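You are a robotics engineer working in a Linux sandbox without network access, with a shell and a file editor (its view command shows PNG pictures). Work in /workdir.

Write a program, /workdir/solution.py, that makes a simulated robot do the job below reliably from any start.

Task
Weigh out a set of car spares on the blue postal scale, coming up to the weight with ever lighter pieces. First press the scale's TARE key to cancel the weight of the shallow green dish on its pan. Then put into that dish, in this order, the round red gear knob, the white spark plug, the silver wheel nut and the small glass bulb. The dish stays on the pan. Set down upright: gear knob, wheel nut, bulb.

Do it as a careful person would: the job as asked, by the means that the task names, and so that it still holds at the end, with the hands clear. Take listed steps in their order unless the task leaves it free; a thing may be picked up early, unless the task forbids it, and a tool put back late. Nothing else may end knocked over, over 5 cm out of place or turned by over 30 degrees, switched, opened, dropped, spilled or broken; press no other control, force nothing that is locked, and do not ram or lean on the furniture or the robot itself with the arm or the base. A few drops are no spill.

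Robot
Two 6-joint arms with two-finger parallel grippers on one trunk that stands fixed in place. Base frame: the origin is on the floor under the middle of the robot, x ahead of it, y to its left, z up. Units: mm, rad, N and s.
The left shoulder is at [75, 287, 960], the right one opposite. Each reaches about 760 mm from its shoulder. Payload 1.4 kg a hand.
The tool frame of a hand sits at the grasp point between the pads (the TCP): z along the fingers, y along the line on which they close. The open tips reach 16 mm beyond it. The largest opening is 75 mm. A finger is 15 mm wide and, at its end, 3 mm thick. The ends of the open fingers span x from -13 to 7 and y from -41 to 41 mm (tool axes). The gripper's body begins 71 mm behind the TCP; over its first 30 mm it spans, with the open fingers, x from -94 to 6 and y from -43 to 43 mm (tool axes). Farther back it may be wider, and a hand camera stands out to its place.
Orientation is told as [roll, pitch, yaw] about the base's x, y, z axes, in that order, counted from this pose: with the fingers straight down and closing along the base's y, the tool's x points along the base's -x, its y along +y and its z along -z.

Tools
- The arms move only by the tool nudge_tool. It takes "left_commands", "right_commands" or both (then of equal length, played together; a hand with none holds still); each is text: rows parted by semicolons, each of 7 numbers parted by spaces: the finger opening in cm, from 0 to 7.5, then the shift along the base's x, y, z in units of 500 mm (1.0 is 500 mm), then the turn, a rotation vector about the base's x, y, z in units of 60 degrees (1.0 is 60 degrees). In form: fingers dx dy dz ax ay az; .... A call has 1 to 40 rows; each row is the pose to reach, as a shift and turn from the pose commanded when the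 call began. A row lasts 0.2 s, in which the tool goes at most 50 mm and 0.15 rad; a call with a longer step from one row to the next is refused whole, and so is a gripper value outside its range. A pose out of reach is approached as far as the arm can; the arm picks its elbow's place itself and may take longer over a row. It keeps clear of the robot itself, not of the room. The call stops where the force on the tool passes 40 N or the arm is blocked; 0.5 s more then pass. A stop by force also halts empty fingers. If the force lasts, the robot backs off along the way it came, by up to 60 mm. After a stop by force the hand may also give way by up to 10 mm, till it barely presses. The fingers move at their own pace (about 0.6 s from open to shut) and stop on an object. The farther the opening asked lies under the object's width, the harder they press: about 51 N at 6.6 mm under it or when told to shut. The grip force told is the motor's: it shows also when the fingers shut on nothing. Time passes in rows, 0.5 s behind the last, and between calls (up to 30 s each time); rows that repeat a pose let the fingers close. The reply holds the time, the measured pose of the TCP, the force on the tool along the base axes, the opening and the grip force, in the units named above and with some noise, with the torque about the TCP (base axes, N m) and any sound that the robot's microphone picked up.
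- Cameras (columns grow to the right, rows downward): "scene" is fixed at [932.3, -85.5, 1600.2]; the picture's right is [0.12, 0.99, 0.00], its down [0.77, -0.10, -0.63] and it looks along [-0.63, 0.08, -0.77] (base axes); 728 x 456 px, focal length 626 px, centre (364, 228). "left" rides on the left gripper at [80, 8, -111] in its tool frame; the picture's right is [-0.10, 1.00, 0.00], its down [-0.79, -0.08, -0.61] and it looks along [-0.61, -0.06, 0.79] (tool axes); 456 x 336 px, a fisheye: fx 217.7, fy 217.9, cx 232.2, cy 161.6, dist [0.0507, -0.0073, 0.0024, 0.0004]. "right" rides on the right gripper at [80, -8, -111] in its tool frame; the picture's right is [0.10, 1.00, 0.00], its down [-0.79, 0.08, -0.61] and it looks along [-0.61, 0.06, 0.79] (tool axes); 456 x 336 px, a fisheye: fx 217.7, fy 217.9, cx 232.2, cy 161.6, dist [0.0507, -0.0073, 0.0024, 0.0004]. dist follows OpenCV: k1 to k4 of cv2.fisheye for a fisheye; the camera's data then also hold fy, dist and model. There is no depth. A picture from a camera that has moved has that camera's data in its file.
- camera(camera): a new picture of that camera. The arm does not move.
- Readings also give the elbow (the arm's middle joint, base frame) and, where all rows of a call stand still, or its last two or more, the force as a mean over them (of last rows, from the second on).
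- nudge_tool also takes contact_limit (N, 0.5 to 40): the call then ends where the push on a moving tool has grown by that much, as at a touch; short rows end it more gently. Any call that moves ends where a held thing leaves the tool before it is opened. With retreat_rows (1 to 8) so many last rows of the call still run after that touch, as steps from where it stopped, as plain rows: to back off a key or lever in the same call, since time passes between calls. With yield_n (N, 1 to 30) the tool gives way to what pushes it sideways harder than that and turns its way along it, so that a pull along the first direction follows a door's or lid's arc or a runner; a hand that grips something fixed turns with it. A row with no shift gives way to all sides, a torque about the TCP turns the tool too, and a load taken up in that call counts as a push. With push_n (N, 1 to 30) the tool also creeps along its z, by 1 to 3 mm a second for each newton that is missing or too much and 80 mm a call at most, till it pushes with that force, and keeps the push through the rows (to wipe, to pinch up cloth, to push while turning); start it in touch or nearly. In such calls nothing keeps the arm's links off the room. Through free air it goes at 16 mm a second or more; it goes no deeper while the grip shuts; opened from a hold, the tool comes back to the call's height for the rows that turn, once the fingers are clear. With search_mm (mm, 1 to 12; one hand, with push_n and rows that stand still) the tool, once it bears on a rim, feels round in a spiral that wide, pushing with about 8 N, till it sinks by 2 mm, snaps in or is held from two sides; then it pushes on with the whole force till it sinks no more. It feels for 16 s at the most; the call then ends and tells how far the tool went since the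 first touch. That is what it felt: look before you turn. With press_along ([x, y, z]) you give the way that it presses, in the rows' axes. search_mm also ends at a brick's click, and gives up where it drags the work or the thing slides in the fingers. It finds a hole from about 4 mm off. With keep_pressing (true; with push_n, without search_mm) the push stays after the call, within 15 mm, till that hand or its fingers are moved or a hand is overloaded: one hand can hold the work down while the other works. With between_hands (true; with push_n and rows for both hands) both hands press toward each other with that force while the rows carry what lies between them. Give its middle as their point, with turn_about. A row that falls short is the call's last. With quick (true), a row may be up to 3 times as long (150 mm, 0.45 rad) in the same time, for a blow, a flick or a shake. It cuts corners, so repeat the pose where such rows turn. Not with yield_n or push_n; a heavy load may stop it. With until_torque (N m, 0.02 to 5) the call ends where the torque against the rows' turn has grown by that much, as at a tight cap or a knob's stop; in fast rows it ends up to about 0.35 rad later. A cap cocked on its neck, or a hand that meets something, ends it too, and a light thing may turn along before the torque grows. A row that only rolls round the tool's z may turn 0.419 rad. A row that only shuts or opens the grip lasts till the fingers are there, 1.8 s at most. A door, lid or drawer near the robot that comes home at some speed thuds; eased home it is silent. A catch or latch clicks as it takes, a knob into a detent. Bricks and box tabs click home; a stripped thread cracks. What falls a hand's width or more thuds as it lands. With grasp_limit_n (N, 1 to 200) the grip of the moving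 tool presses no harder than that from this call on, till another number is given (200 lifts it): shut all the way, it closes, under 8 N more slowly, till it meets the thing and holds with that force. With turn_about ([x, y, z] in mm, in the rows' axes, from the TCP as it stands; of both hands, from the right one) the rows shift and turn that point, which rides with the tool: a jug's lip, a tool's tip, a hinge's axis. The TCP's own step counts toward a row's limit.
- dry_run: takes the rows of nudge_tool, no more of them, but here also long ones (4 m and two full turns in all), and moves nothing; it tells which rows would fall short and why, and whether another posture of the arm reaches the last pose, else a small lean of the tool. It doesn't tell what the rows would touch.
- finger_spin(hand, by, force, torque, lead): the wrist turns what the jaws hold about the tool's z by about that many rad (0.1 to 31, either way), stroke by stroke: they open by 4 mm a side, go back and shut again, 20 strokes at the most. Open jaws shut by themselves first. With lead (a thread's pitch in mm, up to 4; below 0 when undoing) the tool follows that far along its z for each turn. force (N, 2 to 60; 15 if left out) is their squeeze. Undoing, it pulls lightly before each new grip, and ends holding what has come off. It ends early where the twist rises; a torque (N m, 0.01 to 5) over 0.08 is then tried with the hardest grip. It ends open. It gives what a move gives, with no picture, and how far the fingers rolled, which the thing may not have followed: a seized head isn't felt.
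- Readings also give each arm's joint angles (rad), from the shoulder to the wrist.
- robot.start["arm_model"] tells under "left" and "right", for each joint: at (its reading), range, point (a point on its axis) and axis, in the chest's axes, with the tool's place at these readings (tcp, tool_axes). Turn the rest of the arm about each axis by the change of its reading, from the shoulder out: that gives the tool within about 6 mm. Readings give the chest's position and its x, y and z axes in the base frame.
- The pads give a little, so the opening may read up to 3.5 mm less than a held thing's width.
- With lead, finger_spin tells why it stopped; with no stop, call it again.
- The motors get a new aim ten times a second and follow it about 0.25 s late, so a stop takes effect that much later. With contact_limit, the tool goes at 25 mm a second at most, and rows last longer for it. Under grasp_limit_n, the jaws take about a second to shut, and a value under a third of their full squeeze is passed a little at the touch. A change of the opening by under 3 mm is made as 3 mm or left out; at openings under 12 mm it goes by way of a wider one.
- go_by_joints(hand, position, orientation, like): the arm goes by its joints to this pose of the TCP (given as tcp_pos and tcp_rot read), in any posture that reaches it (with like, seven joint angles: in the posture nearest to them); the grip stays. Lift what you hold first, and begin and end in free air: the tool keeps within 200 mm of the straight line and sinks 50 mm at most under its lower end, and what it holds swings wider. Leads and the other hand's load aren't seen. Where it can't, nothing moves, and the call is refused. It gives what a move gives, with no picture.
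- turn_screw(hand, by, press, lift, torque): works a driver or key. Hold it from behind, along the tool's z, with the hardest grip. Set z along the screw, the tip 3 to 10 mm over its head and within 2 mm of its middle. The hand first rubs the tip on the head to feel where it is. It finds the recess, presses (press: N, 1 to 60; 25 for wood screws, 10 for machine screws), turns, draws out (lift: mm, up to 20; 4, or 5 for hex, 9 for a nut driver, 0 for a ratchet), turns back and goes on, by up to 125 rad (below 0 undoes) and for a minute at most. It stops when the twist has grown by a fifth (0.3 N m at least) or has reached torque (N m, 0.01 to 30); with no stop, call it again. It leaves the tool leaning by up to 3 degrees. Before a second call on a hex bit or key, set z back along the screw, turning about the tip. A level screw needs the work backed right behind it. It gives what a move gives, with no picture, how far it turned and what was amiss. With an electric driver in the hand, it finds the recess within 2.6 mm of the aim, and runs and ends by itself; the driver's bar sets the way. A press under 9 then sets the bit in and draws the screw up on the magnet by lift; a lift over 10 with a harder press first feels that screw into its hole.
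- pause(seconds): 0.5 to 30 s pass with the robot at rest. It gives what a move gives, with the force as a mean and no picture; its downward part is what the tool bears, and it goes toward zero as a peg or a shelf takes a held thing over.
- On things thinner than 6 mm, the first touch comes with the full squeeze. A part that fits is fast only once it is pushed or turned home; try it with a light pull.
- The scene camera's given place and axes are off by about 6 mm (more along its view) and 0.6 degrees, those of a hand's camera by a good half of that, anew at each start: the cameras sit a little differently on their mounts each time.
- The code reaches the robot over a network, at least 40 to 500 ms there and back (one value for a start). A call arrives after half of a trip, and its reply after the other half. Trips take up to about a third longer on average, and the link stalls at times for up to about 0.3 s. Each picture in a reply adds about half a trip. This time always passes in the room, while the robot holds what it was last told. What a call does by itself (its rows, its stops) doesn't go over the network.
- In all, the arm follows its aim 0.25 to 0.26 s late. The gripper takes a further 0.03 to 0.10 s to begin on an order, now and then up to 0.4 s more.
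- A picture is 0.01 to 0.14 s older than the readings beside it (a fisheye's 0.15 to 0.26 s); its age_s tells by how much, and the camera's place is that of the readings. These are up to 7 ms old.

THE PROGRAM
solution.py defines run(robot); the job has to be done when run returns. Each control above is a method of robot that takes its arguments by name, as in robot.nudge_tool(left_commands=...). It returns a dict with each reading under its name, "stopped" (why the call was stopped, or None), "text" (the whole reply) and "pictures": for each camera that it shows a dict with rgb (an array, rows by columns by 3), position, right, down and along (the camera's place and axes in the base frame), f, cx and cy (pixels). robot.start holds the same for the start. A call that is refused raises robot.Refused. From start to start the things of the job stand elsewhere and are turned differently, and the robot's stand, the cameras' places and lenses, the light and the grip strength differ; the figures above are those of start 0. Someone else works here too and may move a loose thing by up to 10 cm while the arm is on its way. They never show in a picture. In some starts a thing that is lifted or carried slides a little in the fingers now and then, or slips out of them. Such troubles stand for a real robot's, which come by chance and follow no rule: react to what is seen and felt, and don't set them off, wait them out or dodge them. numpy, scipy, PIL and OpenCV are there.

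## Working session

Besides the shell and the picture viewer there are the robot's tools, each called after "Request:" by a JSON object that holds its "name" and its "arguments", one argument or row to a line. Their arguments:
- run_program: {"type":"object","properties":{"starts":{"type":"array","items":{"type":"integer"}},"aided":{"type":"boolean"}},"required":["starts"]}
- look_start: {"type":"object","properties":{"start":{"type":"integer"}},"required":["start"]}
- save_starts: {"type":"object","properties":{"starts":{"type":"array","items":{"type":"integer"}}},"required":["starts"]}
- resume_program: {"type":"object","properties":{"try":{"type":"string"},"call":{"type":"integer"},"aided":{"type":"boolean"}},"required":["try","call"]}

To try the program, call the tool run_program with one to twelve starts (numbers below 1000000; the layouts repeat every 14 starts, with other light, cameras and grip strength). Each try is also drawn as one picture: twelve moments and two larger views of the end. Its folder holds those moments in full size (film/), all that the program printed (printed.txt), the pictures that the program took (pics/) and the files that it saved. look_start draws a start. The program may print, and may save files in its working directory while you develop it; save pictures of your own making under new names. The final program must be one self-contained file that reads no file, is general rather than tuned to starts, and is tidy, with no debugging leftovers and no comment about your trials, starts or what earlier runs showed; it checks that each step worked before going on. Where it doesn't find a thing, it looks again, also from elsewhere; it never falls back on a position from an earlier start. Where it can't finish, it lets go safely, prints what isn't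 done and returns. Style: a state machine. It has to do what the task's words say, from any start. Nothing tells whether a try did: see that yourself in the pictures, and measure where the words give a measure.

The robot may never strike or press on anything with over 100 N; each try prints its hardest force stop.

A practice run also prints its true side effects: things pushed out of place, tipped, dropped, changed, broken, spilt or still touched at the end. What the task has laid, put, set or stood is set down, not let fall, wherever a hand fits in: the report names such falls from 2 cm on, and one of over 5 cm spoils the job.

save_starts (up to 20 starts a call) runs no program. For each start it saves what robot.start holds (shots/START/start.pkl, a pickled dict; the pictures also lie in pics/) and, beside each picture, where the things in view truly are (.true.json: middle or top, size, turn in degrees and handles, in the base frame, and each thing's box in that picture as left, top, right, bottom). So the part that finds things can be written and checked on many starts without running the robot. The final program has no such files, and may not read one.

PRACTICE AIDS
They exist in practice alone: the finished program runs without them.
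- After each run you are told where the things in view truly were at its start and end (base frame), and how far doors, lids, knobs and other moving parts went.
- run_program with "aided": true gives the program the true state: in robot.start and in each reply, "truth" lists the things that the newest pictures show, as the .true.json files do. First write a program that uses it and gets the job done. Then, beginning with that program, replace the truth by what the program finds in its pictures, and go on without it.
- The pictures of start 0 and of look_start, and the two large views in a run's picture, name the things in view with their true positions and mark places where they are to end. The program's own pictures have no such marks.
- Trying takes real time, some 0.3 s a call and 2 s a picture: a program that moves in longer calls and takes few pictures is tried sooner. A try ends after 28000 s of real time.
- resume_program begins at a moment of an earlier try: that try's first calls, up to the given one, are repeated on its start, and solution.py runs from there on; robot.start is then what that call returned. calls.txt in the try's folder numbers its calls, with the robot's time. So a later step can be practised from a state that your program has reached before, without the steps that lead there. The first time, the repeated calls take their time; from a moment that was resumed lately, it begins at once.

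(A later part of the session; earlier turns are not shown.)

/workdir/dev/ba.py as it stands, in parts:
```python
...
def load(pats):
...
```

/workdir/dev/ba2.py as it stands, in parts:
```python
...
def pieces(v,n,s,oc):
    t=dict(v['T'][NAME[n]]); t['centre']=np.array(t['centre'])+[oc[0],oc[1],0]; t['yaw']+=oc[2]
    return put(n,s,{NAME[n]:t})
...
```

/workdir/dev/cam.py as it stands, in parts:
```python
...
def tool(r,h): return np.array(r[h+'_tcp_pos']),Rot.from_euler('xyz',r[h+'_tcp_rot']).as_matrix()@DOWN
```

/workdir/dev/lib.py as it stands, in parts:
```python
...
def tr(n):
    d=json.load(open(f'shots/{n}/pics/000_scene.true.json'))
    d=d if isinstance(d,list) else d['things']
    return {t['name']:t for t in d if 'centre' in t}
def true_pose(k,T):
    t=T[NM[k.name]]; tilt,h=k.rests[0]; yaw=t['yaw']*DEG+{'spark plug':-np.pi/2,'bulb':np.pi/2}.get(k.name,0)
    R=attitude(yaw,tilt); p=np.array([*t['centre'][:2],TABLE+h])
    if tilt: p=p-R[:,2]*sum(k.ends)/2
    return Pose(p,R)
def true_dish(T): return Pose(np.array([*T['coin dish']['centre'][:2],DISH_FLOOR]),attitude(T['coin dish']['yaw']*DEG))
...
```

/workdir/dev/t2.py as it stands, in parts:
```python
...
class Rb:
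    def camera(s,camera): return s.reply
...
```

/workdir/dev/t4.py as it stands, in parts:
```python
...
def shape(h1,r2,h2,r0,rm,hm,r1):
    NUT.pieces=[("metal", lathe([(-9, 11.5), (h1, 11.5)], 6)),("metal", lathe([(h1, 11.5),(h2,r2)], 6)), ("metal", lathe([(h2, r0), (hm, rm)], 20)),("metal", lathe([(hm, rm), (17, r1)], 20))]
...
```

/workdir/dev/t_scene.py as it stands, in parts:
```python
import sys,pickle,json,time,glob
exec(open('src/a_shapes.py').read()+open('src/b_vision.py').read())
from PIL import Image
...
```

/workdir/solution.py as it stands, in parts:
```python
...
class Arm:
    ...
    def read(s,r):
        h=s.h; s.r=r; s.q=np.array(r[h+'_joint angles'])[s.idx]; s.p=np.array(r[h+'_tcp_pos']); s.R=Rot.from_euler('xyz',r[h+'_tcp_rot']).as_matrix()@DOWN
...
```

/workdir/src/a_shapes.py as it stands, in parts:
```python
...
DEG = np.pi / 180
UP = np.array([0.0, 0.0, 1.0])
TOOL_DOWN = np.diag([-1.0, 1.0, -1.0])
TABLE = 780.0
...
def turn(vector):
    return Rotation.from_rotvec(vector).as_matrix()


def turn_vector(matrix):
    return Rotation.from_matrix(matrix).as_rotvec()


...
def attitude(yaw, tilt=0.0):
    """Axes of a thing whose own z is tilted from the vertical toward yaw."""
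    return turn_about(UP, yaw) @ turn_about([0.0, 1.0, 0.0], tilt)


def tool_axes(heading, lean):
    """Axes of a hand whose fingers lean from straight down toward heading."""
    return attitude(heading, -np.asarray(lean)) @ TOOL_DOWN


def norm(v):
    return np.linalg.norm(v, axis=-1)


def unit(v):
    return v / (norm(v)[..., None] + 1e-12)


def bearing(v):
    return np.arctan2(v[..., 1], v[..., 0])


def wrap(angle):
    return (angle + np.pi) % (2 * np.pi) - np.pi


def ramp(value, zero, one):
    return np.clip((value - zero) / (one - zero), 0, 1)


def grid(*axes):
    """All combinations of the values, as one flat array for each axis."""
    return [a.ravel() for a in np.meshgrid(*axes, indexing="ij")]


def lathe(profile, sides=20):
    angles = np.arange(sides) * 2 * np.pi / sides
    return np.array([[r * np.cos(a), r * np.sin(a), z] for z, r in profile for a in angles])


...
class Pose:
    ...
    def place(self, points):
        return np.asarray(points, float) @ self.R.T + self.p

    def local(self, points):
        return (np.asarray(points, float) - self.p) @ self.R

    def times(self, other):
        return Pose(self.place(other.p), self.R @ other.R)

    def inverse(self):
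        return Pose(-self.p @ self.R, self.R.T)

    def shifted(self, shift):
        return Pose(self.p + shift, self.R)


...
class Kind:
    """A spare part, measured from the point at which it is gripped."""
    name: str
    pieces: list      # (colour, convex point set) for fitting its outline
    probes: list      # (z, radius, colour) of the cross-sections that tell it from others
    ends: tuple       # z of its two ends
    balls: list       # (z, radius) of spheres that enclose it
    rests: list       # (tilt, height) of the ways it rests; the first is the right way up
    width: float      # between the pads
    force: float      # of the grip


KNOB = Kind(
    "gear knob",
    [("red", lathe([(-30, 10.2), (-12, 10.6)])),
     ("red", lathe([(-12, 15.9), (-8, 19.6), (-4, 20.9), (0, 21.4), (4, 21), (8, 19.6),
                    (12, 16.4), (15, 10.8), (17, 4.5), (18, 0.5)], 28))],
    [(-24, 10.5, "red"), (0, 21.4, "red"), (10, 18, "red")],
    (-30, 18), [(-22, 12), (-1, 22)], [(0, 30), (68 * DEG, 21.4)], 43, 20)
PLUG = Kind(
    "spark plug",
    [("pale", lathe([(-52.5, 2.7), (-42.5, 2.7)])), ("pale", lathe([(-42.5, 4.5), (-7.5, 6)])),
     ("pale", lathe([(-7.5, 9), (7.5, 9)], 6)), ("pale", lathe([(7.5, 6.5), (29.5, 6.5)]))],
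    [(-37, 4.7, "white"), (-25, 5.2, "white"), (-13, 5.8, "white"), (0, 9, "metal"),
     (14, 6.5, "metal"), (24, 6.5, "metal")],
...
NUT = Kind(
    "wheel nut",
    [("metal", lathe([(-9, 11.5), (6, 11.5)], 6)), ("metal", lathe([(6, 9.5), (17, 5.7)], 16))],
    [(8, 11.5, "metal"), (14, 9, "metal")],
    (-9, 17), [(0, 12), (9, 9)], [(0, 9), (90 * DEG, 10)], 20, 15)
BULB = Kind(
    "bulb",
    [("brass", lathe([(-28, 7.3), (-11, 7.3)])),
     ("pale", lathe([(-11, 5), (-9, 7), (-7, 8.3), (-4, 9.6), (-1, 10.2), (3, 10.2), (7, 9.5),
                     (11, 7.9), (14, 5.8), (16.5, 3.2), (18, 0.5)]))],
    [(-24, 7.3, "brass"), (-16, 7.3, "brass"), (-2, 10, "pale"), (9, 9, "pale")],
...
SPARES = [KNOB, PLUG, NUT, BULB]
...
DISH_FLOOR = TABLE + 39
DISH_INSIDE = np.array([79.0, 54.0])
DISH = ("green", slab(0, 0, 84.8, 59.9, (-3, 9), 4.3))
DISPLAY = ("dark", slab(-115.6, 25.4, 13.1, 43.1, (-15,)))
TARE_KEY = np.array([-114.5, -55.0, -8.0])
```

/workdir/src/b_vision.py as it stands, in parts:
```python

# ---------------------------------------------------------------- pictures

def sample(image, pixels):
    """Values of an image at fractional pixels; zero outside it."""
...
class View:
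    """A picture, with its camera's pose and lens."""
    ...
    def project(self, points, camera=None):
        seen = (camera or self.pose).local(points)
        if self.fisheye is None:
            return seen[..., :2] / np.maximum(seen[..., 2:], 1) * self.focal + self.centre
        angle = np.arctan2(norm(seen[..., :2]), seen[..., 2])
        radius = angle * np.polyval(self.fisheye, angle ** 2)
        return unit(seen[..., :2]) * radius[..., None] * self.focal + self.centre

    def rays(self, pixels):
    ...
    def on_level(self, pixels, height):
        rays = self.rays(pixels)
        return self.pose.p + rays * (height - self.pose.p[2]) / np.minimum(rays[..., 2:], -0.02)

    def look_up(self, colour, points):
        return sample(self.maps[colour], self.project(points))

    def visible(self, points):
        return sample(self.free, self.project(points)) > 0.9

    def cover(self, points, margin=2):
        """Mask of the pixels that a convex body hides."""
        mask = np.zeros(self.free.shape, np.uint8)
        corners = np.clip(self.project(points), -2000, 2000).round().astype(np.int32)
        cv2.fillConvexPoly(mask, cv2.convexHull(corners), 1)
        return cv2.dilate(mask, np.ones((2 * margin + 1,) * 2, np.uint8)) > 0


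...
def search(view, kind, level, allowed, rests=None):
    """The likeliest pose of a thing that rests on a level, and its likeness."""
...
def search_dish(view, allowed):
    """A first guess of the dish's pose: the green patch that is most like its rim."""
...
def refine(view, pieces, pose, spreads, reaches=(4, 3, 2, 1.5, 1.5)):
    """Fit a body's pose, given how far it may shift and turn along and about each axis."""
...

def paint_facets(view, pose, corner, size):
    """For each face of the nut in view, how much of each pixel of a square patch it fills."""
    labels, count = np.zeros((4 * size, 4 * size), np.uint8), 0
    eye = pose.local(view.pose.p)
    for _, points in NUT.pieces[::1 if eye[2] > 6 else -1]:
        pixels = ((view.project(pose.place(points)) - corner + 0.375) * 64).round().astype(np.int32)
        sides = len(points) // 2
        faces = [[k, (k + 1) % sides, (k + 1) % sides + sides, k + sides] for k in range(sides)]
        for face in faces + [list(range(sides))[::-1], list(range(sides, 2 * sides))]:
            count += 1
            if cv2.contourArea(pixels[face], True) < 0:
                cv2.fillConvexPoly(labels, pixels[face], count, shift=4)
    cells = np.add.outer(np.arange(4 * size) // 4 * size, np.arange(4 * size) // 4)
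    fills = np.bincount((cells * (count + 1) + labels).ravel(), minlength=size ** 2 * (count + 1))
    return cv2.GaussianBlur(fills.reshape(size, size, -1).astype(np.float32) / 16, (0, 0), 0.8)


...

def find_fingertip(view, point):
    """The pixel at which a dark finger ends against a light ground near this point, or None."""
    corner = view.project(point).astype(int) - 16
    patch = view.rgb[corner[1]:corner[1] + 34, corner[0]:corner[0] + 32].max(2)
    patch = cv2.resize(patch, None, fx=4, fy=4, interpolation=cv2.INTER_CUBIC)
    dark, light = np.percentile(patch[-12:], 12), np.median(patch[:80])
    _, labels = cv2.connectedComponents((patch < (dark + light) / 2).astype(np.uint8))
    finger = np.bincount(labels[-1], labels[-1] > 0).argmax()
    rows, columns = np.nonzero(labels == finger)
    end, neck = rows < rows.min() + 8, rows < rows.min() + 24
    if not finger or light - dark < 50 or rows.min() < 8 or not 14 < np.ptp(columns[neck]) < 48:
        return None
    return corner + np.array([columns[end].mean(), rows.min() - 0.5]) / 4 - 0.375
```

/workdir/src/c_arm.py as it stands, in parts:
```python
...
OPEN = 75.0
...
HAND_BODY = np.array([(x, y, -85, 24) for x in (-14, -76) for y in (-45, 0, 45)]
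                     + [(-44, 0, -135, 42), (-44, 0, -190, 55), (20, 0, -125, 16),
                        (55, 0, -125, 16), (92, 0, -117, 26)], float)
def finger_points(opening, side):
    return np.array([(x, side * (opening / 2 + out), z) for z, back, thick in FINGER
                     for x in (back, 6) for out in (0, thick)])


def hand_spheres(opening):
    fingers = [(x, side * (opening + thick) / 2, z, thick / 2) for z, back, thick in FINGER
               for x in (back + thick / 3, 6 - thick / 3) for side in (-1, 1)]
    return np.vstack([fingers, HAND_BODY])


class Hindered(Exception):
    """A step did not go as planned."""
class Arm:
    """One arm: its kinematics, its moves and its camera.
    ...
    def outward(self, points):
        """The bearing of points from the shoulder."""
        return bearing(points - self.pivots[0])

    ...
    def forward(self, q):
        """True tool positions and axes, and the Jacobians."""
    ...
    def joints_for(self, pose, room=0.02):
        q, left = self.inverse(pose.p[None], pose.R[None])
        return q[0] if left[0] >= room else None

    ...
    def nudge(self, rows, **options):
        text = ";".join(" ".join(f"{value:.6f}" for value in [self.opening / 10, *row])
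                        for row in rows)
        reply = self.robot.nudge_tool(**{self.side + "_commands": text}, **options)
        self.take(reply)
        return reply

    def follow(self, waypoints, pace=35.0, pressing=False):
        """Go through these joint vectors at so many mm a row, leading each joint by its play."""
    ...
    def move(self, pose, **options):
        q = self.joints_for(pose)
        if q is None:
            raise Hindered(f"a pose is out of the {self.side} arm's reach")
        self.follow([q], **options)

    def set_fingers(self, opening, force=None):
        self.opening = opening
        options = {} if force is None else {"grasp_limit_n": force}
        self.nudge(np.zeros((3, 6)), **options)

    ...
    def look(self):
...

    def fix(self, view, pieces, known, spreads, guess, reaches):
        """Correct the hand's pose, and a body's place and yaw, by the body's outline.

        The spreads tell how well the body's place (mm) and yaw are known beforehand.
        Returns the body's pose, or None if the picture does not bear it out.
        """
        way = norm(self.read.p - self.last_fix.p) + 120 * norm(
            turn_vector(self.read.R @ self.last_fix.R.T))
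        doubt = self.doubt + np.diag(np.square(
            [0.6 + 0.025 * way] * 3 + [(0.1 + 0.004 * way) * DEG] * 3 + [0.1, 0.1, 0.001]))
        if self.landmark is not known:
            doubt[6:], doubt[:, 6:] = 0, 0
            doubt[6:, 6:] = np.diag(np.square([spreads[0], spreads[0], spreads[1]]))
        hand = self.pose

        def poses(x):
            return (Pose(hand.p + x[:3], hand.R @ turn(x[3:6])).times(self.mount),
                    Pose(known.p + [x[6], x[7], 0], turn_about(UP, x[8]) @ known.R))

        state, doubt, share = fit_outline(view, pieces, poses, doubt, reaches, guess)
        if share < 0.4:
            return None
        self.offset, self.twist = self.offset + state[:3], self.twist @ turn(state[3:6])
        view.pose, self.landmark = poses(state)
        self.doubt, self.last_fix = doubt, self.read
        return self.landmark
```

View /workdir/pics/m.png

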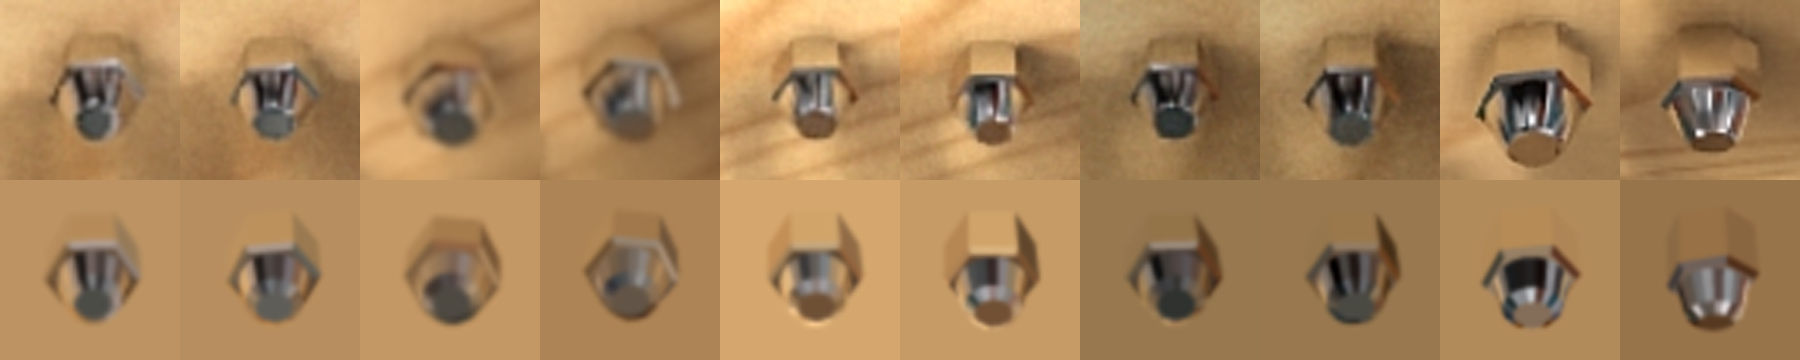

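```bash
cd /workdir; python3 - <<'E'
s=open('src/a_shapes.py').read()
s=s.replace('''    [("metal", lathe([(-9, 11.5), (6, 11.5)], 6)), ("metal", lathe([(6, 9.5), (17, 5.7)], 16))],''',
'''    [("metal", lathe([(-9, 11.5), (5.4, 11.5)], 6)), ("metal", lathe([(5.4, 11.5), (7, 10.3)], 6)),
     ("metal", lathe([(7, 9), (17, 5.4)]))],''')
s=s.replace('''    force: float      # of the grip
''','''    force: float      # of the grip

    @property
    def points(self):
        return np.vstack([points for _, points in self.pieces])

    def spheres(self, pose):
        """Rows of x, y, z and radius."""
        z, radius = np.transpose(self.balls)
        return np.c_[pose.place(np.outer(z, UP)), radius]

    def tilt_error(self, axes):
        """By how much things with these axes are off the right way up."""
        return np.abs(np.arccos(np.clip(axes[..., 2], -1, 1)) - self.rests[0][0])
''')
open('src/a_shapes.py','w').write(s)
s=open('src/b_vision.py').read()
a=s.index('def paint_facets'); b=s.index('def find_fingertip')
s=s[:a]+'''def paint_faces(view, pose, corner, size):
    """For each face of the nut in view, how much of each pixel of a square patch it fills."""
    labels, count = np.zeros((4 * size, 4 * size), np.uint8), 0
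    for _, points in NUT.pieces[::1 if pose.local(view.pose.p)[2] > 6 else -1]:
        pixels = ((view.project(pose.place(points)) - corner + 0.375) * 64).round().astype(np.int32)
        sides = len(points) // 2
        faces = [[k, (k + 1) % sides, (k + 1) % sides + sides, k + sides] for k in range(sides)]
        for face in faces + [list(range(sides))[::-1], list(range(sides, 2 * sides))]:
            if cv2.contourArea(pixels[face], True) < 0:
                count += 1
                cv2.fillConvexPoly(labels, pixels[face], count, shift=4)
    cells = np.add.outer(np.arange(4 * size) // 4 * size, np.arange(4 * size) // 4)
    fills = np.bincount((cells * (count + 1) + labels).ravel(), minlength=size ** 2 * (count + 1))
    return cv2.GaussianBlur(fills.reshape(size, size, -1).astype(np.float32) / 16, (0, 0), 0.7)


def fit_nut(view, near, level):
    """Fit the nut, which mirrors what lies round it, as flat faces of any colours.

    Returns its pose on the level and the share of the contrast there that this explains.
    """
    distance = norm(near - view.pose.p)
    pixel = distance / view.focal[0]
    size = int(50 / pixel)
    middle = view.project(near)
    corner = middle.astype(int) - size // 2
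    spots = np.indices((size, size))[::-1].transpose(1, 2, 0)
    window = ramp(norm(spots - size // 2), size / 2, size / 2.6) * sample(view.free, spots + corner)
    window = window.reshape(-1, 1)
    patch = window * np.sqrt(sample(view.rgb, spots + corner)).reshape(-1, 3)
    ground = 9 * np.c_[np.ones(size ** 2), spots.reshape(-1, 2) / size]

    def pose_at(x, rest):
        tilt, height = rest
        R = attitude(0.12 * x[2], tilt) @ attitude(30 * DEG if tilt else 0)
        heart = view.on_level(middle + x[:2], level + height + 5 * np.cos(tilt))
        return Pose(heart - 5 * R[:, 2], R)

    def unexplained(terms):
        terms = terms * window
        weights = np.linalg.solve(terms.T @ terms + 0.1 * np.eye(terms.shape[1]), terms.T @ patch)
        return (patch - terms @ weights).ravel()

    def misfit(x, rest):
        fills = paint_faces(view, pose_at(x, rest), corner, size)
        shadow = cv2.GaussianBlur(1 - fills[..., 0], (0, 0), 3 / pixel) * fills[..., 0]
        return unexplained(np.c_[fills[..., 1:].reshape(size ** 2, -1), shadow.ravel(), ground])

    def cost(trial):
        return np.sum(misfit(*trial) ** 2)

    def descend(x, rest):
        for _ in range(4):
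            slopes = np.stack([misfit(x + e, rest) - misfit(x - e, rest) for e in np.eye(3) / 2], 1)
            step = np.clip(np.linalg.lstsq(slopes, -misfit(x, rest), rcond=None)[0], -1, 1)
            x, _ = min(((x + k * step, rest) for k in (0, 1, 2.5)), key=cost)
        return x, rest

    fits = []
    for rest, yaws, stride in zip(NUT.rests, (range(0, 60, 20), range(0, 360, 30)), (1.5, 3)):
        shifts = np.arange(-4.5, 4.6, stride) / pixel
        trials = [(x, rest) for x in np.transpose(grid(shifts, shifts, np.array(yaws) * DEG / 0.12))]
        fits += [descend(*trial) for trial in sorted(trials, key=cost)[:4]]
    best = min(fits, key=cost)
    return pose_at(*best), 1 - cost(best) / np.sum(unexplained(ground) ** 2)


'''+s[b:]
open('src/b_vision.py','w').write(s)
E
cat > src/d_plan.py <<'E'


# ---------------------------------------------------------------- planning

UNFIT = 100.0       # a plan that costs this much is not to be carried out
LEANS = np.arange(-5, 7) * 7.5 * DEG
TRUNK = (Pose(np.array([78.0, 0.0, 855.0]), np.eye(3)), (135, 443, 52))


def box_gap(spheres, boxes):
    """The least gap between each set of spheres and boxes given as (pose, half sizes)."""
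    gap = np.full(spheres.shape[:-2], 99.0)
    for pose, half in boxes:
        beyond = np.abs(pose.local(spheres[..., :3])) - half
        distance = norm(np.maximum(beyond, 0)) + np.minimum(beyond.max(-1), 0)
        gap = np.minimum(gap, (distance - spheres[..., 3]).min(-1))
    return gap


def sphere_gap(spheres, others):
    """The least gap between each set of spheres and the other spheres."""
    gap = np.full(spheres.shape[:-2], 99.0)
    for other in others:
        distance = norm(spheres[..., :3] - other[:3]) - other[3]
        gap = np.minimum(gap, (distance - spheres[..., 3]).min(-1))
    return gap


def carried(spheres, p, R):
    """Spheres that are given in the tool's frame, for each of many poses of the tool."""
    centres = spheres[:, :3] @ R.transpose(0, 2, 1) + p[:, None]
    return np.concatenate([centres, np.broadcast_to(spheres[:, 3:], (*centres.shape[:2], 1))], -1)


def crowding(gap):
    return (np.maximum(15 - gap, 0) / 5) ** 2 + UNFIT * (gap < 2)


def strain(room):
    return (np.maximum(0.4 - room, 0) / 0.15) ** 2 + UNFIT * (room < 0.09)


class Surroundings:
    """What a hand has to keep clear of."""

    def __init__(self, dish, spheres):
        def box(centre, half):
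            return Pose(dish.place(centre), dish.R), half

        self.spheres = spheres
        self.scale = [box((-28, 0, -30), (113, 86, 18)), box((0, 0, -30), (86, 101, 27))]
        self.walls = ([box((x, 0, 0), (3, 60, 9)) for x in (-82, 82)]
                      + [box((0, y, 0), (85, 3, 9)) for y in (-57, 57)])
        self.back_of_desk = [box((430, 0, 0), (300, 900, 45))]

    def gap(self, spheres, inside_dish=False):
        boxes = self.walls + ([] if inside_dish else self.scale)
        return np.minimum(box_gap(spheres, boxes), sphere_gap(spheres, self.spheres))

    def hand_cost(self, spheres, level):
        """What speaks against working here, with the fingertips near this level."""
        body = spheres[:, -len(HAND_BODY):]
        gap = np.minimum(self.gap(spheres, level > TABLE), box_gap(body, [TRUNK] + self.scale))
        gap = np.minimum(gap, (body[..., 2] - body[..., 3]).min(1) - level)
        return crowding(gap) + 6 * ramp(box_gap(spheres, self.back_of_desk), 10, -40)


def tip_depth(R):
    """How far the fingertips reach below the TCP."""
    return np.max(-finger_points(0, 1) @ R[2])


@dataclass(eq=False)
class Grip:
    """A way of picking a thing up."""
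    arm: Arm
    opening: float
    twist: float      # the hand's heading, counted from the thing's yaw
    lean: float
    cost: float = 0.0

    def hand(self, thing, level):
        """The hand's pose: the thing lies as deep between the pads as the level allows."""
        R = tool_axes(bearing(thing.R[:, 2] if thing.R[2, 2] < 0.9 else thing.R[:, 0])
                      + self.twist, self.lean)
        x = -1.5 + 3.2 * self.lean
        z = (tip_depth(R) - (thing.p[2] - level) - x * np.sin(self.lean)) / np.cos(self.lean)
        return Pose(thing.p - R @ ([x, 0, z] if z > 1 else [-4, 0, 1]), R)


def find_grips(arm, kind, thing, level, surroundings):
    """The best grip of this arm for each lean and, on a lying thing, each way round."""
    standing = thing.R[2, 2] > 0.9
    twists = np.arange(0, 360, 180 if not standing else 15 if kind is KNOB else 30) * DEG
    leans = LEANS if kind.tilt_error(thing.R[:, 2]) > 0.5 else LEANS[LEANS > -0.2]
    best = {}
    for spare in (30, 20, 12):
        opening = min(OPEN, kind.width + spare + 2 * (kind is KNOB))
        grips = [Grip(arm, opening, twist, lean) for twist in twists for lean in leans]
        hands = [grip.hand(thing, level) for grip in grips]
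        p, R = np.array([hand.p for hand in hands]), np.array([hand.R for hand in hands])
        (q, room), (_, above) = arm.inverse(p, R), arm.inverse(p + 20 * UP, R)
        costs = (strain(np.minimum(room, above)) + 0.4 * q[:, 5] ** 2 + (30 - spare) / 6
                 + surroundings.hand_cost(carried(hand_spheres(opening), p, R), level))
        for grip, cost in zip(grips, costs):
            on_corners = kind is NUT and standing and np.cos(6 * grip.twist) > 0
            grip.cost = cost + 6 * on_corners + ((grip.lean - 10 * DEG) / (17 * DEG)) ** 2
            group = (grip.lean, 0 if standing else grip.twist)
            if grip.cost < (best[group].cost if group in best else UNFIT):
                best[group] = grip
    return list(best.values())


@dataclass(eq=False)
class Setting:
    """A way of setting a gripped thing down."""
    grip: Grip
    hand: Pose
    level: float
    opening: float
    body: np.ndarray      # the thing's spheres
    spheres: np.ndarray   # these and the hand's
    cost: float


def find_settings(kind, grip, held, spots, surroundings, fits):
    """The best few ways of setting the held thing down, the right way up, at each spot."""
    arm, level, opening = grip.arm, spots[0, 2], kind.width + 14
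    leans = np.arange(-38, 49) * DEG
    errors = kind.tilt_error(tool_axes(0.0, leans) @ held.R[:, 2])
    picks = np.unique(np.clip(errors.argmin() + np.array([-8, 0, 8]), 0, len(leans) - 1))
    picks = picks[errors[picks] < (20 if kind is NUT else 11) * DEG]
    spot, pick, twist = grid(np.arange(len(spots)), picks, np.arange(-60, 61, 15) * DEG)
    if not len(spot):
        return []
    R = tool_axes(arm.outward(spots[spot]) + twist, leans[pick])
    p = spots[spot] - R @ held.p
    p[:, 2] = level - (R[:, 2] @ np.vstack([held.place(kind.points), finger_points(0, 1)]).T).min(1)
    body = carried(kind.spheres(held), p, R)
    costs = fits(body) + (errors[pick] / (3 * DEG)) ** 2 + twist ** 2 + grip.cost
    wrist = p - 150 * R[:, :, 2] - 44 * R[:, :, 0]
    costs[norm(wrist - arm.pivots[1]) > 620] = UNFIT
    keep = np.flatnonzero(costs < UNFIT)
    if not len(keep):
        return []
    spot, p, R, body, costs = spot[keep], p[keep], R[keep], body[keep], costs[keep]
    hand = carried(hand_spheres(opening), p, R)
    costs += strain(arm.inverse(p + 15 * UP, R)[1]) + surroundings.hand_cost(hand, level)
    return [(spot[k], Setting(grip, Pose(p[k], R[k]), level, opening, body[k],
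                              np.vstack([body[k], hand[k]]), costs[k]))
            for k in np.flatnonzero(costs < UNFIT)]


def thin_out(settings, each=5):
    """The cheapest few of the (spot, setting) pairs for each spot."""
    kept = {}
    for spot, setting in sorted(settings, key=lambda pair: pair[1].cost):
        if len(kept.setdefault(spot, [])) < each:
            kept[spot].append(setting)
    return list(kept.values())


def arrange(choices):
    """The setting for the first thing that also leaves the best room for those that follow.

    For each thing, in order, choices holds its settings, in one list for each spot.
    """
    plans = [(0.0, [])]
    for by_spot in filter(None, choices):
        settings = [setting for group in by_spot for setting in group]
        bounds = np.cumsum([0] + [len(group) for group in by_spot])
        spheres = np.array([setting.spheres for setting in settings])
        own, gaps, longer = np.array([setting.cost for setting in settings]), {}, []
        for cost, plan in plans:
            for earlier in plan:
                if earlier not in gaps:
                    gaps[earlier] = sphere_gap(spheres, earlier.body)
            costs = cost + own + sum(crowding(gaps[earlier]) for earlier in plan)
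            best = [a + costs[a:b].argmin() for a, b in zip(bounds, bounds[1:])]
            best = sorted(best, key=costs.__getitem__)[:6 if plan else None]
            longer += [(costs[k], plan + [settings[k]]) for k in best]
        plans = sorted(longer, key=lambda entry: entry[0])[:120]
    return plans[0]


def hover(arm, pose, height):
    """A pose about this high over another, drawn toward the shoulder as far as reach demands."""
    inward = -attitude(arm.outward(pose.p))[:, 0]
    back, share = grid([0, 0.2, 0.4, -0.3, 0.7, -0.6, 1], [1, 0.7, 0.4])
    order = np.argsort(-share, kind="stable")
    p = pose.p + height * share[order, None] * (UP + back[order, None] * inward)
    R = np.tile(pose.R, (len(p), 1, 1))
    fine = (arm.inverse(p, R)[1] > 0.07) & (box_gap(carried(HAND_BODY, p, R), [TRUNK]) > 0)
    if not fine.any():
        raise Hindered("there is no room over a place")
    return Pose(p[fine.argmax()], pose.R)


def route(arm, goal, spheres, surroundings, margin):
    """Joint waypoints to the goal, raised at the shoulder wherever something is in the way."""
    end = arm.joints_for(goal)
    if end is None:
        raise Hindered(f"a pose is out of the {arm.side} arm's reach")
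    line = np.linspace(arm.q, end, 15)
    rise = np.array([0, 1, 0, -1, 0, 0]) / arm.forward(line)[2][:, 2, 1:2]
    lifts = np.arange(0, 200, 8.0)
    lowest = arm.low + 0.02
    q = np.clip(line[:, None] + lifts[:, None] * rise[:, None], lowest, arm.high - 0.02)
    moved = carried(spheres, *arm.forward(q.reshape(-1, 6))[:2])
    gaps = np.min([surroundings.gap(moved), box_gap(moved, [TRUNK]) + margin - 4,
                   box_gap(moved, surroundings.back_of_desk) + margin,
                   (moved[..., 2] - moved[..., 3]).min(1) - TABLE], 0).reshape(len(line), -1)
    gaps = np.minimum.accumulate(gaps[:, ::-1], 1)[:, ::-1]
    share = np.linspace(0, 1, len(line))
    wanted = np.minimum(margin, np.minimum(gaps[0, 0] + 100 * share, gaps[-1, 0] + 100 * share[::-1]))
    needed = np.minimum((gaps < wanted[:, None]).sum(1), len(lifts) - 1)
    steps = np.abs(np.subtract.outer(np.arange(len(line)), np.arange(len(line))))
    needed = np.max(needed - 2 * np.maximum(steps - 1, 0), 1)
    return [*q[np.arange(len(line)), needed][0 if needed[0] else 1:], *[end] * int(needed[-1] > 0)]
E
cat > src/e_job.py <<'E'


# ---------------------------------------------------------------- the job

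class GiveUp(Exception):
    """The job cannot be finished."""


class Job:
    """The state machine: each state is a method that returns the next one."""

    def __init__(self, robot):
        self.robot = robot
        self.arms = [Arm(robot, side) for side in ("left", "right")]
        self.arm = None           # the one at work; the other is parked
        self.dish = None
        self.things = {}          # where each spare is
        self.tared = False
        self.done = []            # the spares that are in the dish, in order
        self.choices = {}         # for each spare, its pose and the ways from there to the dish
        self.setting = None       # the plan for the spare in hand or next to be
        self.held = None          # its pose in the hand
        self.tries = {}

    def run(self):
        state = self.survey
        while state:
            try:
                state = state()
            except (Hindered, self.robot.Refused) as trouble:
                print(f"{state.__name__}: {trouble}")
                state = self.recover
            except GiveUp as reason:
                print(f"Giving up: {reason}")
                state = self.finish

    # -- what is known

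    @property
    def kind(self):
        return next((kind for kind in SPARES if kind not in self.done), None)

    def count(self, what, most):
        self.tries[what] = self.tries.get(what, 0) + 1
        if self.tries[what] > most:
            raise GiveUp(f"too many tries to {what}")
        return self.tries[what]

    def level_under(self, thing):
        return DISH_FLOOR if self.over_dish(thing.p) else TABLE

    def over_dish(self, points):
        return (np.abs(self.dish.local(points)[..., :2]) < DISH_INSIDE).all(-1)

    def over_table(self, points):
        x, y, _ = np.moveaxis(self.dish.local(points), -1, 0)
        beside_scale = (np.abs(y) > 100) | (np.abs(x + 28) > 115)
        return (x > -280) & (x < 200) & (np.abs(y) < 480) & beside_scale

    def surroundings(self, without=None):
        return Surroundings(self.dish, [sphere for kind, pose in self.things.items()
                                        if kind is not without for sphere in kind.spheres(pose)])

    # -- seeing

    def find(self, view, kind, near=None, reach=130):
        """Look for a spare, on the table and in the dish; returns its pose or None."""
        free, best, likest = view.free.copy(), None, 0.55
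        for other in (KNOB, PLUG, BULB) if kind is NUT else ():
            pose = self.find(view, other, near, reach + 40)
            if pose:
                free[view.cover(pose.place(other.points), 3)] = 0
        view.free, free = free, view.free
        for level, region in ((TABLE, self.over_table), (DISH_FLOOR, self.over_dish)):
            def allowed(points):
                return region(points) & (near is None or norm((points - near)[..., :2]) < reach)

            pose, score = search(view, kind, level, allowed, kind.rests[:1] if kind is NUT else None)
            if score > likest:
                best, likest = pose, score
        view.free = free
        return best

    def sight_dish(self, view):
        """Correct the working hand's pose by the dish."""
        for kind, pose in self.things.items():
            pose = self.arm.pose.times(self.held) if self.held and kind is self.kind else pose
            for _, points in kind.pieces:
                view.free[view.cover(pose.place(points), 3)] = 0
        for guess in (None, aim_at_green(view, self.dish)):
            seen = self.arm.fix(view, [DISH, DISPLAY], self.dish, (0.5, 0.4 * DEG), guess,
                                (12, 8, 5, 3, 1.5, 1.5), 0.55)
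            if seen:
                self.dish = seen
                return
        raise Hindered("the dish is not where it was")

    def sight_thing(self, reach):
        """Look at the next spare with the working hand; returns how far it has been moved."""
        arm, kind, known = self.arm, self.kind, self.things[self.kind]
        view = arm.look()
        guess = self.find(view, kind, known.p, 30) or self.find(view, kind, known.p, reach)
        if guess is None:
            raise Hindered(f"the {kind.name} is not to be seen")
        if kind is NUT:
            guess, _ = fit_nut(view, guess.place([0, 0, 5]), self.level_under(guess))
        moved = norm(guess.p - known.p)
        turned = np.arccos(np.clip(guess.R[:, 2] @ known.R[:, 2], -1, 1)) > 25 * DEG
        if moved > (12 if arm.landmark is known else 30) or turned:
            known, spreads, moved = guess, (20, 20 * DEG), max(moved, 30)
        else:
            spreads, moved = (3, 10 * DEG), 0.0
        if kind is NUT:
            seen = arm.fix(view, [("metal", 5 * UP[None])], known, spreads,
                           Pose(guess.place(5 * UP) - 5 * known.R[:, 2], known.R), ())
            yaw = bearing(known.R[:, 0]) + wrap(6 * (bearing(guess.R[:, 0])
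                                                     - bearing(known.R[:, 0]))) / 6
            seen.R = attitude(yaw) if guess.R[2, 2] > 0.9 else guess.R
        else:
            guess = Pose(guess.p, known.R) if guess.R[2, 2] > 0.9 else guess
            seen = arm.fix(view, kind.pieces, known, spreads, guess, (6, 4, 3, 1.5, 1.5))
        if seen is None:
            raise Hindered(f"the {kind.name} does not show clearly")
        self.things[kind] = seen
        return moved

    # -- moving

    def travel(self, goal, arm=None):
        arm = arm or self.arm
        spheres, margin, pace = hand_spheres(OPEN), 30, 45
        if self.held:
            spheres = np.vstack([hand_spheres(arm.width), self.kind.spheres(self.held)])
            margin, pace = 20, 25
        arm.follow(route(arm, goal, spheres, self.surroundings(self.held and self.kind), margin),
                   pace)

    def park(self, arm, x=330, y=330):
        goal = Pose(np.array([x, y if arm.side == "left" else -y, 1000.0]), TOOL_DOWN)
        if norm(arm.pose.p - goal.p) > 40:
            self.travel(goal, arm)

    def employ(self, arm):
        """Make this the working arm, and let it take its bearings from the dish if it is new."""
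        self.park(next(other for other in self.arms if other is not arm))
        self.arm, arm.opening = arm, OPEN
        if arm.landmark is None:
            leans = np.arange(5, 36, 5) * DEG
            R = tool_axes(arm.outward(self.dish.p), leans)
            p = self.dish.p - R @ [-105, 0, 145]
            k = np.argmax(arm.inverse(p, R)[1] > 0.2)
            self.travel(Pose(p[k], R[k]))
            self.sight_dish(arm.look())

    def lower(self, goal, spare):
        """Go down to the goal, and up to so many mm farther, till the hand is held up."""
        arm = self.arm
        for depth in np.arange(5, spare + 6, 4):
            aim = goal.shifted(-depth * UP)
            arm.move(aim, pace=5, pressing=True)
            if arm.pose.p[2] - aim.p[2] > 3:
                arm.relax()
                return
        raise Hindered("the hand met nothing to rest on")

    # -- the states

    def survey(self):
        """Find the dish and the spares with the scene camera."""
        attempt = self.count("find everything", 14)
        if attempt > 1:
            for arm in self.arms:
                self.park(arm, *((330, 330), (230, 520), (300, 140))[attempt % 3 - 2])
        view = View(self.robot.camera(camera="scene")["pictures"]["scene"])
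        dish = locate_dish(view)
        if dish is None:
            return self.survey
        if self.dish is None or norm(dish.p - self.dish.p) > 12:
            self.dish = dish
        missing = []
        for kind in SPARES[len(self.done):]:
            pose = self.find(view, kind)
            if pose:
                self.things[kind] = pose
            else:
                missing.append(kind)
        if self.kind in missing:
            return self.survey
        return self.plan if self.tared else self.tare

    def tare(self):
        """Press the TARE key with shut fingers, and see that the display then shows zero."""
        force = (10, 18, 28, 30)[self.count("tare the scale", 4) - 1]
        arm, R = self.plan_key_press()
        self.employ(arm)

        def at_key():
            return Pose(self.dish.place(TARE_KEY) - R @ [4.5, 0, 0] + UP * (
                tip_depth(R) + (R @ [4.5, 0, 0])[2]) - (R @ [0, 0, 15.5]) * [1, 1, 0], R)

        self.travel(hover(arm, at_key(), 60))
        view = arm.look()
        self.sight_dish(view)
        print("display", read_display(view, self.dish))
        arm.opening = 0.0
        arm.move(at_key().shifted(15 * UP), pace=15)
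        self.sight_dish(arm.look())
        arm.move(at_key().shifted(3 * UP), pace=6)
        arm.nudge(np.zeros((5, 6)), push_n=force, press_along=[0, 0, -1])
        arm.lead = np.zeros(6)
        arm.move(hover(arm, at_key(), 60))
        arm.set_fingers(OPEN)
        view = arm.look()
        self.sight_dish(view)
        print("display", read_display(view, self.dish))
        self.tared = (read_display(view, self.dish) or 99) < 48
        return self.plan if self.tared else self.tare

    def plan_key_press(self):
        key, options = self.dish.place(TARE_KEY), []
        twist, lean = grid(np.arange(-45, 46, 15) * DEG, np.arange(10, 41, 5) * DEG)
        for arm in self.arms:
            R = tool_axes(arm.outward(key) + twist, lean)
            p = key - R @ [4.5, 0, 15.5]
            gap = box_gap(carried(hand_spheres(0), p, R), self.surroundings().walls + [TRUNK])
            costs = (strain(arm.inverse(p + 30 * UP, R)[1]) + crowding(gap) + twist ** 2
                     + (lean / (20 * DEG)) ** 2)
            options += zip(costs, [arm] * len(R), R)
        cost, arm, R = min(options, key=lambda option: option[0])
        if cost >= UNFIT:
            raise GiveUp("the TARE key is out of reach")
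        return arm, R

    def dish_settings(self, kind, grip, held):
        x, y = grid(np.arange(-66, 67, 11), np.arange(-40, 41, 10))
        around = self.surroundings(kind)

        def fits(body):
            inside = DISH_INSIDE - np.abs(self.dish.local(body[..., :3])[..., :2]) - body[..., 3:]
            return crowding(np.minimum(inside.min((1, 2)) + 2, sphere_gap(body, around.spheres)))

        return find_settings(kind, grip, held, self.dish.place(np.c_[x, y, 0 * x]), around, fits)

    def table_settings(self, kind, grip, held):
        x, y = grid(np.arange(-130, 51, 45), [-290, -230, -170, 170, 230, 290])
        around = self.surroundings(kind)
        spots = self.dish.place(np.c_[x, y, np.full(len(x), TABLE - DISH_FLOOR)])
        return find_settings(kind, grip, held, spots, around,
                             lambda body: crowding(around.gap(body) - 25))

    def ways(self, kind, thing, settings):
        """Ways of taking a thing from this pose to one of the places that settings gives."""
        level, found = self.level_under(thing), []
        for arm in self.arms:
            for grip in find_grips(arm, kind, thing, level, self.surroundings(kind)):
                found += settings(kind, grip, grip.hand(thing, level).inverse().times(thing))
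        return thin_out(found)

    def later_choices(self):
        for kind in SPARES[len(self.done) + 1:]:
            if kind in self.things and kind not in self.choices:
                self.choices[kind] = self.ways(kind, self.things[kind], self.dish_settings)
        return [self.choices.get(kind) for kind in SPARES[len(self.done) + 1:]]

    def plan(self):
        """Choose arm, grip and place for the next spare."""
        kind = self.kind
        if kind is None:
            return self.finish
        if kind not in self.things:
            return self.survey
        self.count(f"plan for the {kind.name}", 14)
        direct = self.ways(kind, self.things[kind], self.dish_settings)
        if direct:
            self.setting = arrange([direct, *self.later_choices()])[1][0]
            return self.approach
        relays = [group[0] for group in self.ways(kind, self.things[kind], self.table_settings)]
        for self.setting in relays[:10]:
            grip, thing = self.setting.grip, self.things[kind]
            there = self.setting.hand.times(grip.hand(thing, self.level_under(thing)).inverse()).times(thing)
            if self.ways(kind, there, self.dish_settings):
                return self.approach
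        raise GiveUp(f"the {kind.name} is out of reach")

    def grip_pose(self):
        thing = self.things[self.kind]
        return self.setting.grip.hand(thing, self.level_under(thing))

    def approach(self):
        """Go over the spare and look at it; plan anew if it is not as the plan took it to be."""
        self.employ(self.setting.grip.arm)
        planned = self.grip_pose()
        self.travel(hover(self.arm, planned, 85))
        moved = self.sight_thing(150)
        if moved or norm(turn_vector(self.grip_pose().R @ planned.R.T)) > 12 * DEG:
            return self.plan
        return self.descend

    def descend(self):
        """Bring the open fingers round the spare, looking on the way."""
        arm, kind = self.arm, self.kind
        level = self.level_under(self.things[kind])
        arm.move(hover(arm, self.grip_pose(), 32 if kind is KNOB else 25), pace=20)
        if self.sight_thing(150):
            arm.move(hover(arm, arm.pose, 50))
            return self.plan
        arm.opening = self.setting.grip.opening
        for attempt in range(4):
            if kind is KNOB:
                arm.move(self.grip_pose(), pace=10)
            else:
                arm.move(self.grip_pose().shifted(8 * UP), pace=10)
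                self.lower(self.grip_pose(), 20)
                arm.rests_on(level)
            if self.sight_thing(150):
                arm.move(hover(arm, arm.pose, 70))
                return self.plan
            goal = self.grip_pose()
            miss = np.abs((arm.pose.p - goal.p) @ attitude(bearing(goal.R[:, 1])))
            print("miss", miss.round(1))
            if (miss < np.array([1.5 if kind is KNOB else 2.5, 3, 3]) + 0.5 * attempt).all():
                return self.close
        raise Hindered(f"the fingers do not line up with the {kind.name}")

    def close(self):
        """Grip the spare, and feel that it is between the pads."""
        arm, kind = self.arm, self.kind
        self.count(f"grip the {kind.name}", 6)
        arm.set_fingers(0.0, kind.force)
        print("width", arm.width)
        if not kind.width - 5 < arm.width < kind.width + 5:
            raise Hindered(f"the fingers closed to {arm.width:.0f} mm on the {kind.name}")
        self.held = arm.pose.inverse().times(self.things[kind])
        self.held.p[1] = 0
        return self.carry

    def check_hold(self):
        if self.arm.width < self.kind.width - 6:
            raise Hindered(f"the {self.kind.name} slipped out")

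    def carry(self):
        """Lift the spare and take it over its place."""
        arm, kind = self.arm, self.kind
        arm.move(arm.pose.shifted(20 * UP), pace=10)
        self.check_hold()
        self.travel(hover(arm, self.setting.hand, 40))
        self.check_hold()
        return self.set_down

    def set_down(self):
        """Lower the spare till it rests, let go and draw back."""
        arm, kind, setting = self.arm, self.kind, self.setting
        if setting.level > TABLE:
            self.sight_dish(arm.look())
        arm.move(setting.hand.shifted(10 * UP), pace=10)
        self.check_hold()
        self.lower(setting.hand, 12 if setting.level > TABLE else 25)
        print("rest", (arm.pose.p - setting.hand.p).round(1))
        self.check_hold()
        self.things[kind], self.held = arm.pose.times(self.held), None
        arm.set_fingers(setting.opening)
        arm.move(arm.pose.shifted(20 * UP), pace=10)
        arm.move(hover(arm, arm.pose, 60))
        return self.inspect

    def inspect(self):
        """See that the spare is in the dish, the right way up."""
        kind = self.kind
        self.arm.set_fingers(OPEN)
        view = self.arm.look()
        if self.setting.level > TABLE:
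            self.sight_dish(view)
            view = self.arm.look()
        pose = self.find(view, kind, self.things[kind].p, 60)
        if pose is None:
            raise Hindered(f"the {kind.name} is not where it was put")
        if kind is NUT:
            pose, _ = fit_nut(view, pose.place(5 * UP), self.level_under(pose))
        self.things[kind] = pose
        if self.over_dish(pose.p) and kind.tilt_error(pose.R[:, 2]) < 0.5:
            self.done.append(kind)
        self.choices = {}
        return self.plan

    def recover(self):
        """Let go of what is held, draw back and look at everything again."""
        self.count("recover", 12)
        self.let_go()
        return self.survey

    def let_go(self):
        arm = self.arm
        if arm is None:
            return
        self.held = None
        arm.set_fingers(min(OPEN, max(arm.width, self.kind.width if self.kind else 0) + 14))
        if arm.pose.p[2] < TABLE + 120:
            arm.move(hover(arm, arm.pose, 50))
        arm.opening = OPEN

    def finish(self):
        for arm in self.arms:
            self.park(arm)
        undone = ["tare"] * (not self.tared) + [k.name for k in SPARES if k not in self.done]
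        print("Not done: " + ", ".join(undone) if undone else "Done.")


def run(robot):
    Job(robot).run()
E
python3 - <<'E'
s=open('/workdir/src/b_vision.py').read()
s+='''

def locate_dish(view):
    """The dish's pose by the scene camera, or None."""
    guess = search_dish(view, lambda p: 200 < p[0] < 800 and abs(p[1]) < 500)
    if guess is None:
        return None
    dish, share = refine(view, [DISH], guess, [20, 20, 20, 0, 0, 0.1], (6, 4, 3, 2, 1.5))
    return Pose(view.on_level(view.project(dish.p), DISH_FLOOR), dish.R) if share > 0.5 else None


def aim_at_green(view, dish):
    """The dish, swung about the camera onto the green patch that lies nearest to it."""
    expected = view.cover(dish.place(DISH[1]), 0) & (view.free > 0)
    _, patches = cv2.connectedComponents((view.maps["green"] > 0.5).astype(np.uint8))
    nearby = patches[view.cover(dish.place(DISH[1]), 30) & (view.free > 0)]
    if not nearby.any() or not expected.any():
        return None
    green = (patches == np.bincount(nearby, nearby > 0).argmax()) & (view.free > 0)
    swing = turn(np.cross(*(unit(view.rays(np.argwhere(mask)[:, ::-1]).mean(0))
                            for mask in (expected, green))))
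    return Pose(view.pose.p + swing @ (dish.p - view.pose.p), swing @ dish.R)


def read_display(view, dish):
    """How long the lit text on the display is (mm), or None if the display is hidden."""
    x, y = np.meshgrid(np.arange(-125.0, -108), np.arange(-16.0, 68))
    points = dish.place(np.stack([x, y, np.full(x.shape, -15)], -1))
    lit = np.flatnonzero(view.look_up("lit", points).max(1) > 0.5)
    return int(np.ptp(lit)) if len(lit) and view.visible(points).mean() > 0.9 else None
'''
open('/workdir/src/b_vision.py','w').write(s)
s=open('/workdir/src/c_arm.py').read()
s=s.replace('''    def set_fingers(''','''    def relax(self):
        """Stop pressing on what the hand has met, and stay there."""
        p, R, _ = self.forward(np.array([self.q + self.lead, self.q]))
        self.nudge([np.r_[(p[1] - p[0]) / 500, turn_vector(R[1] @ R[0].T) / (60 * DEG)]] * 2)
        self.lead = np.zeros(6)

    def rests_on(self, level):
        """Take note that the fingertips touch this level."""
        tips = np.vstack([finger_points(self.width, side)[:8] for side in (-1, 1)])
        doubt = self.doubt + np.diag([1, 1, 4] + [DEG ** 2] * 3 + [0] * 3)
        gain = doubt[2] / (doubt[2, 2] + 0.3)
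        self.offset = self.offset + gain[:3] * (level - self.pose.place(tips)[:, 2].min())
        self.doubt, self.last_fix = doubt - np.outer(gain, doubt[2]), self.read

    def set_fingers(''')
s=s.replace("def fix(self, view, pieces, known, spreads, guess, reaches):","def fix(self, view, pieces, known, spreads, guess, reaches, least_share=0.4):").replace("if share < 0.4:","if share < least_share:")
open('/workdir/src/c_arm.py','w').write(s)
E
cat > dev/hook.py <<'E'


# ======== DEV HOOK
import pickle as _pk, traceback as _tb, time as _tm
class _Spy:
    def __init__(s,r): s.r=r; s.start=r.start; s.Refused=r.Refused; s.log=[('start',{},r.start)]; s.job=None; s.t=0
    def __getattr__(s,n):
        def f(**kw):
            r=getattr(s.r,n)(**kw); s.log.append((n,kw,r)); s.t=r.get('t',s.t)
            if n=='nudge_tool':
                ex=[l for l in r['text'].split('\n') if any(w in l for w in ('sound','reach','click','thud','heard'))]
                if r['stopped'] or ex: print(f'   [{len(s.log)-1}] stopped={r["stopped"]} {[e[:160] for e in ex]}')
            return r
        return f
_fix=Arm.fix
def _fix2(self,view,pieces,known,*a):
    res=_fix(self,view,pieces,known,*a); S=self.robot
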